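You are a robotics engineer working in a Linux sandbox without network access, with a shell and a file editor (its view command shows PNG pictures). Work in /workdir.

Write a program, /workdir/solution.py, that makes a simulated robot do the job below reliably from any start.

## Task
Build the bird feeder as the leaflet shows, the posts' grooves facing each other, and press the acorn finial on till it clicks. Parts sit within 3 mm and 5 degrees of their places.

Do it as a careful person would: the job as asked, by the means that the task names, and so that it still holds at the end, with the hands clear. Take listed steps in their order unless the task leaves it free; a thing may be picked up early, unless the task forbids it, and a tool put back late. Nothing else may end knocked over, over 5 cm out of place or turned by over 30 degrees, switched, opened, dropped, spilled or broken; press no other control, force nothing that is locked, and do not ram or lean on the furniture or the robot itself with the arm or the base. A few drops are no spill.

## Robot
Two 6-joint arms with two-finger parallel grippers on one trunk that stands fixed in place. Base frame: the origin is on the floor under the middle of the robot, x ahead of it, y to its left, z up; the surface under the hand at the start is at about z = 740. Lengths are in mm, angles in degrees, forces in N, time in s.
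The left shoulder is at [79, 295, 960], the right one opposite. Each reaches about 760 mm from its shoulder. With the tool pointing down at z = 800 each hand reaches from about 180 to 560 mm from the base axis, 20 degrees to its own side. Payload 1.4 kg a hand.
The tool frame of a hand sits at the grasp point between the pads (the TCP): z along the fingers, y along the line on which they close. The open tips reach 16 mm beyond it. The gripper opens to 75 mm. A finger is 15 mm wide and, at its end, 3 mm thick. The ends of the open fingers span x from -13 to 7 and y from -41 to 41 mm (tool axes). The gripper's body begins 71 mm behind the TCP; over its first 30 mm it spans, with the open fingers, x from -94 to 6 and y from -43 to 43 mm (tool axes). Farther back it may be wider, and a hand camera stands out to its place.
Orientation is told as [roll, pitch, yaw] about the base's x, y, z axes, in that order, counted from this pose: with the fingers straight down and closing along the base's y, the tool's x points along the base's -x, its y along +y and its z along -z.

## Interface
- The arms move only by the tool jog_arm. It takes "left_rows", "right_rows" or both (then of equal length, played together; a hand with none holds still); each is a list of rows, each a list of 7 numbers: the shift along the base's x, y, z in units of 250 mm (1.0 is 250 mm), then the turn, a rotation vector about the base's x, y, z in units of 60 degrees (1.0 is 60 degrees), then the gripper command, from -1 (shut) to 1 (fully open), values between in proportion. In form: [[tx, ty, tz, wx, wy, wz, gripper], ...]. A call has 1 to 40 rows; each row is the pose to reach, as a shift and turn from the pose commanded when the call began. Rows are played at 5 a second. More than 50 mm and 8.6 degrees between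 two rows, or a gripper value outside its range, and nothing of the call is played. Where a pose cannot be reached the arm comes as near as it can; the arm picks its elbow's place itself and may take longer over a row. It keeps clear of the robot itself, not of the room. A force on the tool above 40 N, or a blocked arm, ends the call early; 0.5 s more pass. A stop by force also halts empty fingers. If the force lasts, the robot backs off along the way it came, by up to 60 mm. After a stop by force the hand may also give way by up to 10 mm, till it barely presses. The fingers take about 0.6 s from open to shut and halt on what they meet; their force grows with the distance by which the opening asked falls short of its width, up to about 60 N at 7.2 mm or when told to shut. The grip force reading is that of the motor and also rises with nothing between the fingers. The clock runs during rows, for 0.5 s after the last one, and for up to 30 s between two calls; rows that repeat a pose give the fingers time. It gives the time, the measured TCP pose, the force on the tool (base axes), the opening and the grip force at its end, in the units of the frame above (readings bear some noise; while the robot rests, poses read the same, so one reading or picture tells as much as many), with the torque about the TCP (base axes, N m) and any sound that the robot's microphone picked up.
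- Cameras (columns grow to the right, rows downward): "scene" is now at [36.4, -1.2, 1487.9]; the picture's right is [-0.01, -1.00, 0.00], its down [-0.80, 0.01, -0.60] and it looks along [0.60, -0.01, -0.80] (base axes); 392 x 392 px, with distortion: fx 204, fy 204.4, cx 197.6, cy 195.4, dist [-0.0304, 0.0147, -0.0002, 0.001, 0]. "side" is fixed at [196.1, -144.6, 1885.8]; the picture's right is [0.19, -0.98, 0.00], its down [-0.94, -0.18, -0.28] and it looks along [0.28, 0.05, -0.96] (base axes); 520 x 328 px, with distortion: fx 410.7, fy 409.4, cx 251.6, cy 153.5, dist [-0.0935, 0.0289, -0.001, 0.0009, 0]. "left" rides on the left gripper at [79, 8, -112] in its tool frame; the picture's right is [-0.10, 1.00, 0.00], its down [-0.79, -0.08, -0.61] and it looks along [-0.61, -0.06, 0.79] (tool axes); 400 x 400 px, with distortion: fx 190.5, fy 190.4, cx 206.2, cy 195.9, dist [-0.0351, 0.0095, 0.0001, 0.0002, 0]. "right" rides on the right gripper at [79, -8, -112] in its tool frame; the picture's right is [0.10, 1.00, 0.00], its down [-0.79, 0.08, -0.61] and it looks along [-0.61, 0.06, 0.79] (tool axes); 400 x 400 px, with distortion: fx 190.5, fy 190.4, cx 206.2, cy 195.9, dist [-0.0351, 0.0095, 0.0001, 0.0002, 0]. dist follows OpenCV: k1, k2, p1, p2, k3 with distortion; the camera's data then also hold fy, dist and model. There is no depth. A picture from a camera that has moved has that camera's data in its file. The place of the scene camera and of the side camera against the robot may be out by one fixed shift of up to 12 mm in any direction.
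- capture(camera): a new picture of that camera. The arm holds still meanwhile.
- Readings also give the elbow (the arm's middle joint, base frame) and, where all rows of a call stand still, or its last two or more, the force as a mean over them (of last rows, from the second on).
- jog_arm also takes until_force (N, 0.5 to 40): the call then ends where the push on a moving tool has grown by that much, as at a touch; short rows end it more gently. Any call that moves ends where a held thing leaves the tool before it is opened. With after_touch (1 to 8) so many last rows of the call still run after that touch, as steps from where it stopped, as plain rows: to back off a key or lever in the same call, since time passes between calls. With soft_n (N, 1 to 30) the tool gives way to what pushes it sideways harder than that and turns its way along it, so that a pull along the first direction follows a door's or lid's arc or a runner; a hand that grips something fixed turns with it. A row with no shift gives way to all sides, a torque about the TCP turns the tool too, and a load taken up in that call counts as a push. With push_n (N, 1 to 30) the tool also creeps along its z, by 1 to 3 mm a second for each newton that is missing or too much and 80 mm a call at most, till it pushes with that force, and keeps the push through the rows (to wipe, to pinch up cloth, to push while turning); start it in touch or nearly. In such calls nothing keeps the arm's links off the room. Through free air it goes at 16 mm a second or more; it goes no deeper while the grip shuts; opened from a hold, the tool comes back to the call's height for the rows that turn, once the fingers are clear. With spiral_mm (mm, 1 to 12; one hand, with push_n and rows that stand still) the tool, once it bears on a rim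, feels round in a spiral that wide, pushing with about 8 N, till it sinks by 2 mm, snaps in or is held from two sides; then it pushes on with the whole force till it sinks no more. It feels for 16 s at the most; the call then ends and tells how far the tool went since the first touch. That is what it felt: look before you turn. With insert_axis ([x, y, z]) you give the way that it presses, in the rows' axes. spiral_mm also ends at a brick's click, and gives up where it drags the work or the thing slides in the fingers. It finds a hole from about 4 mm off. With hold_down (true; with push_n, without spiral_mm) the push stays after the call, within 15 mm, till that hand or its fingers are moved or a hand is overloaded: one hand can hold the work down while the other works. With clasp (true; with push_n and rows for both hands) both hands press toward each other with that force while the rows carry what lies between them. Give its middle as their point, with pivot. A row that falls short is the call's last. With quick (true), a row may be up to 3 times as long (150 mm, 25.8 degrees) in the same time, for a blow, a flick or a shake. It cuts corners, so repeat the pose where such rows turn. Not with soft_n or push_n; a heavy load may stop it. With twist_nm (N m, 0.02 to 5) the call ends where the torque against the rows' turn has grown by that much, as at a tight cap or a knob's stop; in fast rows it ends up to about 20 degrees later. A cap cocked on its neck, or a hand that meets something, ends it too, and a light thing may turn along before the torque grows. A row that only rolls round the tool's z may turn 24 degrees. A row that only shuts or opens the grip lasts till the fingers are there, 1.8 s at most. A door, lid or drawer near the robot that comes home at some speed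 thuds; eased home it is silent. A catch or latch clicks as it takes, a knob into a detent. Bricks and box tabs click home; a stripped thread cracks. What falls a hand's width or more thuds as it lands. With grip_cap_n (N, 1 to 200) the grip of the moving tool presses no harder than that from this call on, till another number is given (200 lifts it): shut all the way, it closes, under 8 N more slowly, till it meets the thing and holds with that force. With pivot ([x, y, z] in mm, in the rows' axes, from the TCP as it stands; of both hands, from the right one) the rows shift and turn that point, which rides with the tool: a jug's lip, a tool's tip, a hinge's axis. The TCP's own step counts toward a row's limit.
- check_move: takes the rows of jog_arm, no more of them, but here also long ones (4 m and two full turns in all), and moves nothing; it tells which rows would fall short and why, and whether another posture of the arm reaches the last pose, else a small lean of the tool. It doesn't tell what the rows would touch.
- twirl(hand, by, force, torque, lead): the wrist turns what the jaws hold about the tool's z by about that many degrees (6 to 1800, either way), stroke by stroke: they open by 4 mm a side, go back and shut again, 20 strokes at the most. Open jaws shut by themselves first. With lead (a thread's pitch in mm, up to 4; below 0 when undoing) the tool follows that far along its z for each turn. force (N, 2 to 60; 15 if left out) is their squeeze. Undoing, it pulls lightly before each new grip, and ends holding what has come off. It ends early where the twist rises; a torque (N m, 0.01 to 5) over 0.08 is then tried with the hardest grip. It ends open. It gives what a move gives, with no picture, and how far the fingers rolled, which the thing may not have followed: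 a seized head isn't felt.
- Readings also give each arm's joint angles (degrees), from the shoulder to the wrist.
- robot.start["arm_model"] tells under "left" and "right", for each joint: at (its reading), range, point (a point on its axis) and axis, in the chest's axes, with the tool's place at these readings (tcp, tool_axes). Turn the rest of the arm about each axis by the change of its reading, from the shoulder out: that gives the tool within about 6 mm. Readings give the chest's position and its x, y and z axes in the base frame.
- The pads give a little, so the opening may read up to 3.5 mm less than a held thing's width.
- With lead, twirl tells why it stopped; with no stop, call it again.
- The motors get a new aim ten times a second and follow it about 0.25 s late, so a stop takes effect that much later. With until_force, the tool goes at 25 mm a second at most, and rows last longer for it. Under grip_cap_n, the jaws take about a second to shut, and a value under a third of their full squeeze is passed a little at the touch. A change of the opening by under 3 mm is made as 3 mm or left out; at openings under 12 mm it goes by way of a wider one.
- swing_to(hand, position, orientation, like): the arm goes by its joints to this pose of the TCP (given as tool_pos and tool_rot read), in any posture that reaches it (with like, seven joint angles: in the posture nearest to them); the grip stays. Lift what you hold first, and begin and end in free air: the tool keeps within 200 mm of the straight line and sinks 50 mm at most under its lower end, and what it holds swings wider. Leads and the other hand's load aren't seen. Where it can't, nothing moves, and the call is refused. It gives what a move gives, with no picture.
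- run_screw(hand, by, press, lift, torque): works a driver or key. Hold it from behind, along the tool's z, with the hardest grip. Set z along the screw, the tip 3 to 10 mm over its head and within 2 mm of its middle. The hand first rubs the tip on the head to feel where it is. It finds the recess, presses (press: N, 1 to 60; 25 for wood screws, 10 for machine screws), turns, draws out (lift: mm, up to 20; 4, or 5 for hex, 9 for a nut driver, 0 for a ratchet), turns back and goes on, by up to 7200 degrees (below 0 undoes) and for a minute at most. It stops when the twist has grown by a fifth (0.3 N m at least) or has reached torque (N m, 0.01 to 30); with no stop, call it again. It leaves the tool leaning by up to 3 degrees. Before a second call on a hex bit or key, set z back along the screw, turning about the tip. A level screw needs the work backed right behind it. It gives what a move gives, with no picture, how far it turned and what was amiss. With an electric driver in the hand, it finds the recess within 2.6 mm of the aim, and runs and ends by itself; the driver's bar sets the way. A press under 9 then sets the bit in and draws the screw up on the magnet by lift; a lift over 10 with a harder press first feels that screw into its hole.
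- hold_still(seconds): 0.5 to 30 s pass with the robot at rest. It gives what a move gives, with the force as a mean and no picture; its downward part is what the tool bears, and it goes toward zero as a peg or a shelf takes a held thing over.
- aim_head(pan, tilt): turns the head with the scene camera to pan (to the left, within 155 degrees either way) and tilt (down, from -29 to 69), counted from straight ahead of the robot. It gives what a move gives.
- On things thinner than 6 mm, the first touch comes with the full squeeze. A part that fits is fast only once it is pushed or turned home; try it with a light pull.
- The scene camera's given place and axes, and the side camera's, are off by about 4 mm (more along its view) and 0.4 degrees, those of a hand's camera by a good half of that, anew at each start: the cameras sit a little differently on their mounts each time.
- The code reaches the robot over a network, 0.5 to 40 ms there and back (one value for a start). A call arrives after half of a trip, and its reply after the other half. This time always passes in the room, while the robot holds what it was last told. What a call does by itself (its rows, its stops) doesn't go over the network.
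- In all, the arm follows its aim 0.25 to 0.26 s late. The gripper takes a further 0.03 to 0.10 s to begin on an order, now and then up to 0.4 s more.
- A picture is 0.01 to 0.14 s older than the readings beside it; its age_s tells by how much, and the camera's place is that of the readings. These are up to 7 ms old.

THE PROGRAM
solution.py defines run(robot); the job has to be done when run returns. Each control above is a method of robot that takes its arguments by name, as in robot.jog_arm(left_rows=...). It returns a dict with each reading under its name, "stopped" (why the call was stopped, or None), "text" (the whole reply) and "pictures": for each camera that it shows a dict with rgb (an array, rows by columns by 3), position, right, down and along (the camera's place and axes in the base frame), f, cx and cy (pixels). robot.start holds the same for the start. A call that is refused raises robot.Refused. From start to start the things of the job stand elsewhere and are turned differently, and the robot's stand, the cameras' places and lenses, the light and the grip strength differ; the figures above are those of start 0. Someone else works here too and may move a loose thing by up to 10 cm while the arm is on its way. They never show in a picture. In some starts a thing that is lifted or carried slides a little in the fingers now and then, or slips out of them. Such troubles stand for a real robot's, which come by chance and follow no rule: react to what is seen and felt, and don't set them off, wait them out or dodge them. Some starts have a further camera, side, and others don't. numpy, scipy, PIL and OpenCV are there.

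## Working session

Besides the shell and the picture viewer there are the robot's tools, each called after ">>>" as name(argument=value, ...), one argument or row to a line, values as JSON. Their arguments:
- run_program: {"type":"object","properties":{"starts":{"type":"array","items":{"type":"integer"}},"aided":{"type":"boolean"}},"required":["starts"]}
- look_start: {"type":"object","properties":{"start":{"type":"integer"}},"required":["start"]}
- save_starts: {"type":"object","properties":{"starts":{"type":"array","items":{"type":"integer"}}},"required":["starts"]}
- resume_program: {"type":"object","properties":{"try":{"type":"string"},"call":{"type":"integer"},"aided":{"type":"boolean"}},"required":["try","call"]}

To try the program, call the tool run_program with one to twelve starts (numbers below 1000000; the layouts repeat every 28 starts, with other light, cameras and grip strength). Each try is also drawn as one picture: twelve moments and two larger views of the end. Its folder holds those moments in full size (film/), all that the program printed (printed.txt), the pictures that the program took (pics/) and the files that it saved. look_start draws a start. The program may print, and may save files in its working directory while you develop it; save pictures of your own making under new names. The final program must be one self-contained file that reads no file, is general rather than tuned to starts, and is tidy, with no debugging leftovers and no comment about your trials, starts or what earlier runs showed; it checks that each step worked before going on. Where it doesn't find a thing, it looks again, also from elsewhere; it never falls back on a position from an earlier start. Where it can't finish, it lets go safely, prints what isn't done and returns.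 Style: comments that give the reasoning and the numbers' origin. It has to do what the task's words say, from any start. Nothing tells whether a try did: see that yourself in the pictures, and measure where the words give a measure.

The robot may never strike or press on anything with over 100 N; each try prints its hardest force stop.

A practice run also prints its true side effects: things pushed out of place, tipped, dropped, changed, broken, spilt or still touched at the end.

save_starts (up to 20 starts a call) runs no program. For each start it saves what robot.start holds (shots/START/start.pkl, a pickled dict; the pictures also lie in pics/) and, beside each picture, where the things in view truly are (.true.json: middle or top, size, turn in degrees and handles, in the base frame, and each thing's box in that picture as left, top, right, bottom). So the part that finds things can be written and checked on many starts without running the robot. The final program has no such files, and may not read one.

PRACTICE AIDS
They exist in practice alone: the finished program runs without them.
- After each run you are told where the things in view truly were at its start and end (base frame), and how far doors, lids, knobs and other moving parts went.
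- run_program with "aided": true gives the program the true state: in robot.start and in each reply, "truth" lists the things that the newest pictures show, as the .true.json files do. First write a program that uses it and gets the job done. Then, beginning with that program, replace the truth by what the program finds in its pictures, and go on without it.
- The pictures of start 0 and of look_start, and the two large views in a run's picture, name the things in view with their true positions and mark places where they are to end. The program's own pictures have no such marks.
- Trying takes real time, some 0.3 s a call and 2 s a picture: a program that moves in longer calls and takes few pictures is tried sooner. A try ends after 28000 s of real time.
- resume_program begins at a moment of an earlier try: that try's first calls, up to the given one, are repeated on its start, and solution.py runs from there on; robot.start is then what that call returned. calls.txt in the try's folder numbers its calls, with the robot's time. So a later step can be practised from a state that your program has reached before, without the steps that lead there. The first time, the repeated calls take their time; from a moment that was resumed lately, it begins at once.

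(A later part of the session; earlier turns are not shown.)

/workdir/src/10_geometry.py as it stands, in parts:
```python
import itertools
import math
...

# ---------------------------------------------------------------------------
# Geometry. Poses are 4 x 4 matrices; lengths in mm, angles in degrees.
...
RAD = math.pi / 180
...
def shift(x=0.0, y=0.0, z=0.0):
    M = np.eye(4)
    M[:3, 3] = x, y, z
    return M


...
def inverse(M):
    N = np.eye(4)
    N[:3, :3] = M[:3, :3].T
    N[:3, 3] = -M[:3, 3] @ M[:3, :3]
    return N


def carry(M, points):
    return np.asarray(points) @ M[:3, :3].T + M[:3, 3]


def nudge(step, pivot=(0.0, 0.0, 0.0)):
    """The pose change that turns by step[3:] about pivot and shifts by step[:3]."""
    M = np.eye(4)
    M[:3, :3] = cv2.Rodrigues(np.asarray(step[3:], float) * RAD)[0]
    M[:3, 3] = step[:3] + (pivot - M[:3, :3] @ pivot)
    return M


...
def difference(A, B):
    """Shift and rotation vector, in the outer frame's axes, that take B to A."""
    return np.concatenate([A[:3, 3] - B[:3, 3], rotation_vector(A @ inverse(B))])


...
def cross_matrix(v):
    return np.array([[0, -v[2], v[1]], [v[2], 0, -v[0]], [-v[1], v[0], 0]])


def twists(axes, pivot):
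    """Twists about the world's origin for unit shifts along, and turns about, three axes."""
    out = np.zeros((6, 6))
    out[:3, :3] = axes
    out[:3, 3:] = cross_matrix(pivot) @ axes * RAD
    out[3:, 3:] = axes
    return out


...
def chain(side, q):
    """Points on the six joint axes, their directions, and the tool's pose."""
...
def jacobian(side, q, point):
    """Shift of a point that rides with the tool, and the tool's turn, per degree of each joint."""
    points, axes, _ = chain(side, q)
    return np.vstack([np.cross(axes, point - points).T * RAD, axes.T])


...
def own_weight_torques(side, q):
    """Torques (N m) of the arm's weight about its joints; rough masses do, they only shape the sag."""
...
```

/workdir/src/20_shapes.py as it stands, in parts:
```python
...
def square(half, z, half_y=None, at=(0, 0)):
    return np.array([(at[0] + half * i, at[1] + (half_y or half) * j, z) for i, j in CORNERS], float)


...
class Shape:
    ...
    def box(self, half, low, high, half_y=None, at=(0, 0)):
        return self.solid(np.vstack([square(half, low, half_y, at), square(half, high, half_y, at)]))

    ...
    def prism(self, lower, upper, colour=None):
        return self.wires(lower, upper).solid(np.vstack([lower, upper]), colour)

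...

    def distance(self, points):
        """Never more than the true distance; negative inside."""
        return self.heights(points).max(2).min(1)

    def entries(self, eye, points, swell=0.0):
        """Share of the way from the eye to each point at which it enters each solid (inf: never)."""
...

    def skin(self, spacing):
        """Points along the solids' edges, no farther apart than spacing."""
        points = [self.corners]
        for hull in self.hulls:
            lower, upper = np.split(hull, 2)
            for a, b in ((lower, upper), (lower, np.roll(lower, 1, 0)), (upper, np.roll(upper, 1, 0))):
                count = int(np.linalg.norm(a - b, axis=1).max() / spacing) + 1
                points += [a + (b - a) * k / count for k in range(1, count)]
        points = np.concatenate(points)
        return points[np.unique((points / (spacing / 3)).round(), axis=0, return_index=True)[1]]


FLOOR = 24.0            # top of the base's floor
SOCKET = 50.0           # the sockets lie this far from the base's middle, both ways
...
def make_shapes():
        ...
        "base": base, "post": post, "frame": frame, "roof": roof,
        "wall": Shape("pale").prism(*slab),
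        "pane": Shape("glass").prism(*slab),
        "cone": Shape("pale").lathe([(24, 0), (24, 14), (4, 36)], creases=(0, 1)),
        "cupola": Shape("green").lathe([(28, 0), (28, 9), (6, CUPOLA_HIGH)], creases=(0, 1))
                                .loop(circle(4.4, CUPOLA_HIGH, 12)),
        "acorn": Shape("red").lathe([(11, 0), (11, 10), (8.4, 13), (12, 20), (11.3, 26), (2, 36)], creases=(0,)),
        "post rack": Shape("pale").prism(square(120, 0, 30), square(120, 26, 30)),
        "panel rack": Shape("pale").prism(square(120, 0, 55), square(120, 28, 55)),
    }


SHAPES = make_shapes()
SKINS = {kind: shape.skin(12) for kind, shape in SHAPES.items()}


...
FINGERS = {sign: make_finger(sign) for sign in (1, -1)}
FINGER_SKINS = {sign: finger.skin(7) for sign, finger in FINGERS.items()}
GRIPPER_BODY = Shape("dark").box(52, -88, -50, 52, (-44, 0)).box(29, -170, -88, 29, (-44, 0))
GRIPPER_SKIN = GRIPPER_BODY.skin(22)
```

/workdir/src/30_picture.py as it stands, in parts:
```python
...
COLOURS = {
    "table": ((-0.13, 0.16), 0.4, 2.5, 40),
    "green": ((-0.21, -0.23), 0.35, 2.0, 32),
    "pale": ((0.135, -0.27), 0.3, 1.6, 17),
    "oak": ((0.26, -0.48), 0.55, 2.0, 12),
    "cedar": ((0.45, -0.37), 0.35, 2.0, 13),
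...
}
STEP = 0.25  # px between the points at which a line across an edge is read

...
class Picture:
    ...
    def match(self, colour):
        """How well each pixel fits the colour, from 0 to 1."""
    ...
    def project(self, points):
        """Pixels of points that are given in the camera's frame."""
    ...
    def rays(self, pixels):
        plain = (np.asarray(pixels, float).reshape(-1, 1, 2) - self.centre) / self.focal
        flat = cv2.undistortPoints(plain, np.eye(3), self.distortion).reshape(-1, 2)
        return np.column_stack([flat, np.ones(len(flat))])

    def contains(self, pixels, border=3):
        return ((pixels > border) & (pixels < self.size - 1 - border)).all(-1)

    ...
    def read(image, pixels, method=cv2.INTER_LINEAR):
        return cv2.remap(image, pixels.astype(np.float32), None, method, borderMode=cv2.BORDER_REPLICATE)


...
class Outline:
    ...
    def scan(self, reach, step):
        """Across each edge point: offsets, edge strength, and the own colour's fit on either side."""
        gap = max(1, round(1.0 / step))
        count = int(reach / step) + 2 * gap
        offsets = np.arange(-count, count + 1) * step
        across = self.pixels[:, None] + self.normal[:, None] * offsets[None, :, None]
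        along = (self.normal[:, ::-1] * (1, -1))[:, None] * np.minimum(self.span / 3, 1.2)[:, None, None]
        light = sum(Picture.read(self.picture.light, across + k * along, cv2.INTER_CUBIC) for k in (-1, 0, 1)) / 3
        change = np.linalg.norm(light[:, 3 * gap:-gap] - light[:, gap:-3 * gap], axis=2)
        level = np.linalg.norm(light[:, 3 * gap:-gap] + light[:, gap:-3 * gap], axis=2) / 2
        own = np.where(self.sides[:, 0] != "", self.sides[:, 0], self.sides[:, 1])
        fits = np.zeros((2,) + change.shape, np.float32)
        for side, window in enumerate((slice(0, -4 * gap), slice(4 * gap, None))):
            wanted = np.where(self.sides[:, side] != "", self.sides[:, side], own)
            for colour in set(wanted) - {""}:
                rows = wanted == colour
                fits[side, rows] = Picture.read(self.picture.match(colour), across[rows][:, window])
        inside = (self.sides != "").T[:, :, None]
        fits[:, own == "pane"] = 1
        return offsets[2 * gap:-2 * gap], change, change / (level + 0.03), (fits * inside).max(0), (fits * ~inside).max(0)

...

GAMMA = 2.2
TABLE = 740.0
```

View /workdir/v/a.png

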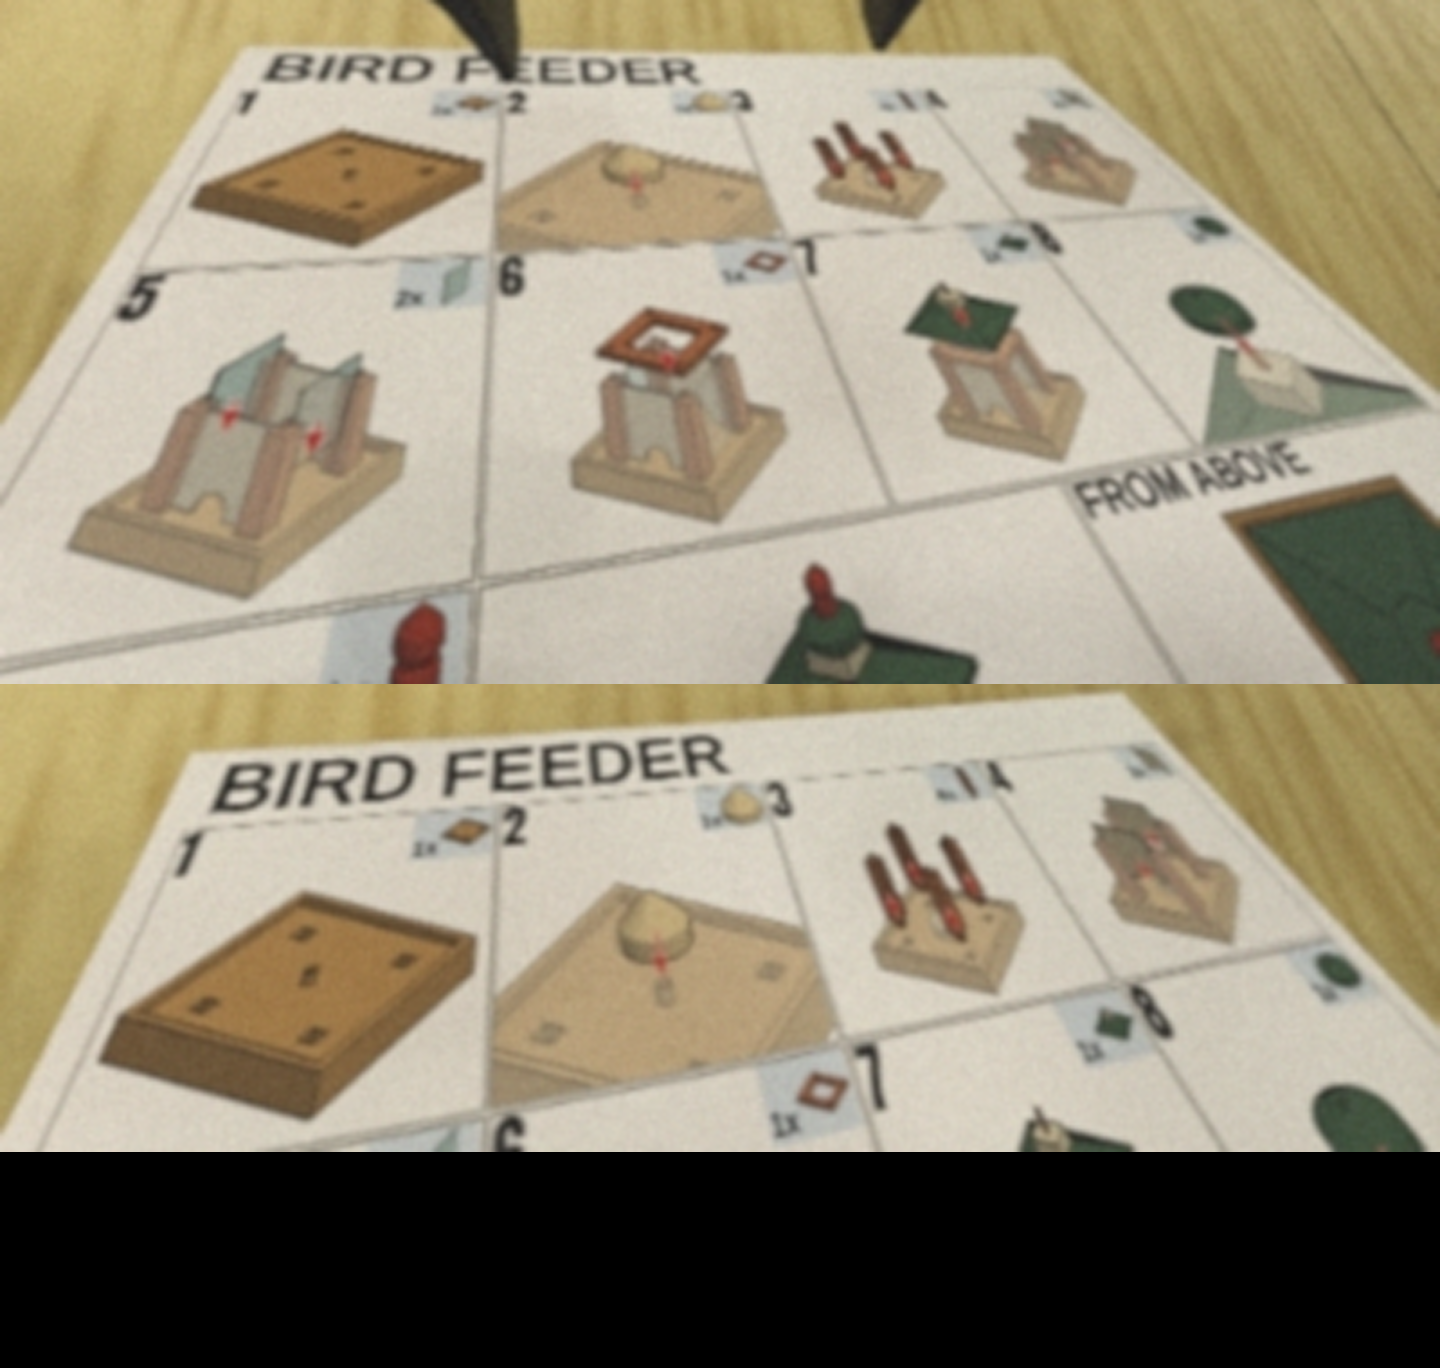

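```bash
cd /workdir && python - <<'E'
import re
p='src/30_picture.py'; s=open(p).read()
s=s.replace('\n\n\nGAMMA = 2.2\nTABLE = 740.0\n','\n')
s=s.replace('STEP = 0.25  # px between the points at which a line across an edge is read','GAMMA = 2.0  # of the cameras; with it the fitted sizes come out as round numbers\nSTEP = 0.25  # px between the points at which a line across an edge is read')
s=s.replace('        fits[:, own == "pane"] = 1\n','')
s+='''

def silhouette(picture, camera, members, zoom, reach):
    """The members painted far to near, as a colour number per pixel (0: none), and the patch's corner."""
    hulls = [(carry(inverse(camera) @ pose, hull), colour)
             for shape, pose in members for hull, colour in zip(shape.hulls, shape.colours)]
    if min(hull[:, 2].min() for hull, _ in hulls) < 30:
        return None, None
    hulls.sort(key=lambda pair: -np.linalg.norm(pair[0].mean(0)))
    outlines = [(picture.project(hull) + 0.5) * zoom - 0.5 for hull, _ in hulls]
    every = np.concatenate(outlines)
    corner = np.floor(every.min(0)).astype(int) - reach
    patch = np.zeros(np.ceil(every.max(0)).astype(int)[::-1] - corner[::-1] + reach + 1, np.uint8)
    for outline, (_, colour) in zip(outlines, hulls):
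        fine = cv2.convexHull(((outline - corner) * 16).round().astype(np.int32))
        cv2.fillConvexPoly(patch, fine, PAINTS.index(colour) + 1, shift=4)
    return patch, corner


def candidates(picture, camera, members, attitudes, places, pitch, taken):
    """Poses at which the members' colours are seen, best first, as (score, pose).

    Each attitude is tried round each place of a grid with this pitch, by sliding its silhouette
    over the picture. Pixels that other things have taken count as neither inside nor outside.
    """
    middle = np.mean([carry(pose, shape.centre) for shape, pose in members], 0)
    radius = max(np.linalg.norm(carry(pose, shape.centre) - middle) + shape.radius for shape, pose in members)
    colours = {colour for shape, _ in members for colour in shape.colours}
    main = picture.match(members[0][0].colour) * (1 - taken)
    layers = {colour: picture.match(colour) * (1 - 0.8 * taken) for colour in colours}
    layers["outside"] = (1 - main + np.maximum(picture.match("table"), taken)) / 2
    shrunk, found, border = {}, [], 120
    for place in places:
        centre = carry(inverse(camera), carry(shift(*place) @ attitudes[0], middle))
        pixel = picture.project(centre)
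        if centre[2] < 60 or not picture.contains(pixel, 0):
            continue
        scale = picture.focal[0] / centre[2]
        reach = int(0.75 * pitch * scale) + 2
        column, row = pixel.astype(int)
        wide = reach + int(radius * scale / 2)
        if main[max(row - wide, 0):row + wide, max(column - wide, 0):column + wide].sum() < 0.05 * (radius * scale) ** 2:
            continue
        zoom = 2.0 ** min(1, math.floor(math.log2(36 / (radius * scale))))
        if zoom not in shrunk:
            method = cv2.INTER_AREA if zoom < 1 else cv2.INTER_LINEAR
            shrunk[zoom] = {name: np.pad(cv2.resize(layer, None, fx=zoom, fy=zoom, interpolation=method), border,
                                         constant_values=0.3) for name, layer in layers.items()}
        reach = int(reach * zoom) + 1
        for attitude in attitudes:
            pose = shift(*place) @ attitude
            patch, corner = silhouette(picture, camera, [(s, pose @ p) for s, p in members], zoom, 4)
            if patch is None:
                continue
            low, high = corner + border - reach, corner + border + reach + patch.shape[::-1]
            if low.min() < 0 or (high > shrunk[zoom]["outside"].shape[::-1]).any():
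                continue

            def slide(name, mask):
                window = shrunk[zoom][name][low[1]:high[1], low[0]:high[0]]
                return cv2.matchTemplate(window, mask.astype(np.float32), cv2.TM_CCORR)

            inside = (patch > 0).astype(np.uint8)
            ring = cv2.dilate(inside, np.ones((7, 7), np.uint8)) - inside
            score = (sum(slide(colour, patch == PAINTS.index(colour) + 1) for colour in colours) / inside.sum()
                     * slide("outside", ring) / ring.sum())
            _, best, _, at = cv2.minMaxLoc(score)
            point = carry(pose, middle)
            seen = picture.project(carry(inverse(camera), point)) + (np.array(at) - reach) / zoom
            ray = camera[:3, :3] @ picture.rays(seen)[0]
            move = camera[:3, 3] + ray * (point[2] - camera[2, 3]) / min(ray[2], -1e-3) - point
            if np.linalg.norm(move) < 2 * pitch:
                found.append((best, shift(*move) @ pose))
    return sorted(found, key=lambda pair: -pair[0])
'''
s=s.replace('GAMMA = 2.0 ','PAINTS = [*COLOURS, "glass", "paper"]\nGAMMA = 2.0 ')
open(p,'w').write(s)
p='src/20_shapes.py'; s=open(p).read()
s=s.replace('FLOOR = 24.0            # top','TABLE = 740.0           # height of the table, from the task\nFLOOR = 24.0            # top')
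s=s.replace('''        "panel rack": Shape("pale").prism(square(120, 0, 55), square(120, 28, 55)),
''','''        "panel rack": Shape("pale").prism(square(120, 0, 55), square(120, 28, 55)),
        "leaflet": Shape("paper").prism(square(96, 0, 210), square(1, 265, 210, (38, 0))),
''')
s=s.replace('''SKINS = {kind: shape.skin(12) for kind, shape in SHAPES.items()}
''','')
s=s.replace('''FINGER_SKINS = {sign: finger.skin(7) for sign, finger in FINGERS.items()}
''','')
s=s.replace('''GRIPPER_SKIN = GRIPPER_BODY.skin(22)
''','''HAND_CAMERA = Shape("dark").box(17, -138, -102, 22, (84, 0)).box(42, -130, -110, 10, (26, 0))


class Cluster:
    """Posed shapes and balls, merged for quick clearance checks."""

    def __init__(self, members, balls=()):
        hulls = [carry(pose, hull) for shape, pose in members for hull in shape.hulls]
        self.planes = np.concatenate([shape.planes @ inverse(pose) for shape, pose in members])
        self.low, self.high = np.array([hull.min(0) for hull in hulls]), np.array([hull.max(0) for hull in hulls])
        self.skin = np.concatenate([carry(pose, shape.skin) for shape, pose in members])
        self.balls = np.reshape(balls, (-1, 4))

    def distance(self, points, limit, radii=0.0):
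        """Least distance of the points (or balls) from the solids; limit if it is more than that."""
        radii = np.broadcast_to(radii, len(points))
        reach = (limit + radii)[:, None]
        inside = np.flatnonzero(((points + reach > self.low.min(0)) & (points - reach < self.high.max(0))).all(1))
        if not len(inside):
            return limit
        upper, lower = (points + reach)[inside], (points - reach)[inside]
        solids = np.flatnonzero(((upper.max(0) > self.low) & (lower.min(0) < self.high)).all(1))
        i, j = np.nonzero(((upper[:, None] > self.low[solids]) & (lower[:, None] < self.high[solids])).all(2))
        if not len(i):
            return limit
        planes, i = self.planes[solids[j]], inside[i]
        heights = np.einsum("nfk,nk->nf", planes[..., :3], points[i]) + planes[..., 3]
        return min(limit, (heights.max(1) - radii[i]).min())

    def gap(self, other, pose, limit):
        """Clearance from another cluster that stands at this pose in this one's frame."""
        back = inverse(pose)
        gap = min(self.distance(carry(pose, other.skin), limit), other.distance(carry(back, self.skin), limit))
        return other.distance(carry(back, self.balls[:, :3]), gap, self.balls[:, 3]) if len(self.balls) else gap
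''')
s=s.replace('''    def skin(self, spacing):
        """Points along the solids' edges, no farther apart than spacing."""
        points = [self.corners]
''','''    @functools.cached_property
    def skin(self):
        """Points along the solids' edges, the closer together the smaller the shape."""
        points, spacing = [self.corners], 4 + self.radius / 12
''')
s=s.replace('''    def distance(self, points):
        """Never more than the true distance; negative inside."""
        return self.heights(points).max(2).min(1)

''','')
open(p,'w').write(s)
p='src/10_geometry.py'; s=open(p).read()
s=s.replace('import itertools','import functools\nimport itertools')
open(p,'w').write(s)
E
cat > src/40_estimate.py <<'E'


# ---------------------------------------------------------------------------
# The estimate: one Kalman filter over the errors of arms, cameras and parts.
# Only relative poses matter, and it keeps track of how well each is known.
# ---------------------------------------------------------------------------

STATES = 200
FREE = 1e4  # a spread that says nothing


class Filter:
    def __init__(self):
        self.covariance = np.zeros((STATES, STATES))
        self.nodes, self.used = [], 0

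    def enrol(self, node, spread):
        slot = slice(self.used, self.used + len(spread))
        self.covariance[slot, slot] = np.diag(np.square(spread))
        self.nodes.append(node)
        self.used = slot.stop
        return slot

    def spread(self, slopes):
        return slopes @ self.covariance @ slopes.T

    def learn(self, slopes, information, evidence):
        cross = self.covariance @ slopes.T
        gain = cross @ np.linalg.inv(np.eye(len(slopes)) + information @ slopes @ cross)
        self.covariance -= gain @ information @ cross.T
        self.covariance = (self.covariance + self.covariance.T) / 2
        change = gain @ evidence
        for node in self.nodes:
            node.absorb(change[node.slot])

    def redefine(self, slot, slopes):
        """Make these states the given combination of the present ones."""
        self.covariance[slot] = slopes @ self.covariance
        self.covariance[:, slot] = self.covariance @ slopes.T


class Node:
    """A pose that rides on a parent (None: the table). Its error is a nudge in its own axes."""

    def __init__(self, filter_, parent, local, spread):
        self.filter, self.parent, self.local = filter_, parent, local
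        self.slot = filter_.enrol(self, spread)

    @property
    def pose(self):
        return self.local if self.parent is None else self.parent.pose @ self.local

    def absorb(self, change):
        self.local = self.local @ nudge(change)

    def slopes(self):
        """The node's twist per unit of each state."""
        slopes = np.zeros((6, STATES)) if self.parent is None else self.parent.slopes()
        slopes[:, self.slot] = twists(self.pose)
        return slopes

    def slopes_against(self, other, frame):
        """The nudge of this node against the other, in a frame's axes and about its origin."""
        return np.linalg.solve(twists(frame), self.slopes() - (0 if other is None else other.slopes()))

    def doubt(self, other, frame):
        return np.sqrt(np.diag(self.filter.spread(self.slopes_against(other, frame))))

    def rides_on(self, other):
        return self.parent is other or (isinstance(self.parent, Node) and self.parent.rides_on(other))

    def hang_on(self, parent):
        """From now on move with this parent; nothing that is known gets lost."""
        pose = self.pose
        self.filter.redefine(self.slot, self.slopes_against(parent, pose))
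        self.parent, self.local = parent, pose if parent is None else inverse(parent.pose) @ pose

    def put(self, parent, local, spread, frame=None):
        """Forget what was known, and start anew from this pose."""
        self.filter.redefine(self.slot, np.zeros((6, STATES)))
        self.parent, self.local = parent, local
        self.loosen(spread, frame)

    def loosen(self, spread, frame=None):
        """The node may have moved on its parent by so much along and about a frame's axes."""
        root = np.linalg.solve(twists(self.pose), twists(self.pose if frame is None else frame)) * spread
        self.filter.covariance[self.slot, self.slot] += root @ root.T

    def pin(self, other, pose, spread, frame):
        """Contact with the other tells that the node is at this pose, to within spread along the frame's axes."""
        move = inverse(frame) @ pose @ inverse(self.pose) @ frame
        information = np.diag(1 / np.square(spread))
        self.filter.learn(self.slopes_against(other, frame), information, information @ difference(move, np.eye(4)))


class Chain:
    """The true pose of a hand from its joint readings.

    Fits to pictures show that the readings are out by an offset per joint (about 1 degree in
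    the arm and 2 in the wrist), by a sag in step with each joint's load, and by one fixed shift.
    """

    def __init__(self, filter_, side, read):
        self.side, self.bias = side, np.zeros(15)
        self.slot = filter_.enrol(self, [1.2, 1.2, 1.2, 2.5, 2.5, 2.5] + [0.0, 0.1, 0.1, 0.3, 0.3, 0.3] + [12.0] * 3)
        self.set(read)

    def set(self, read):
        self.read, self.torques = read, own_weight_torques(self.side, read)
        self.absorb(0)

    def absorb(self, change):
        self.bias = self.bias + change
        self.true = self.read + self.bias[:6] + self.bias[6:12] * self.torques
        self.pose = shift(*self.bias[12:]) @ chain(self.side, self.true)[2]

    def slopes(self):
        joints = jacobian(self.side, self.true, -self.bias[12:])
        slopes = np.zeros((6, STATES))
        slopes[:, self.slot] = np.hstack([joints, joints * self.torques, np.eye(6)[:, :3]])
        return slopes


class Thing(Node):
    def __init__(self, filter_, kind):
        super().__init__(filter_, None, np.eye(4), np.zeros(6))
        self.kind, self.found = kind, False

    @property
    def shape(self):
        return SHAPES[self.kind]

    @property
    def middle(self):
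        return carry(self.pose, self.shape.centre)
E
python - <<'E'
p='/workdir/src/10_geometry.py'; s=open(p).read()
a=s.index('def twists('); b=s.index('# ------',a)
s=s[:a]+'''def twists(frame):
    """Twists about the world's origin for unit shifts along, and turns about, a frame's axes."""
    out = np.zeros((6, 6))
    out[:3, :3] = out[3:, 3:] = frame[:3, :3]
    out[:3, 3:] = cross_matrix(frame[:3, 3]) @ frame[:3, :3] * RAD
    return out


'''+s[b:]
open(p,'w').write(s)
E
```

```text
(no output)
```

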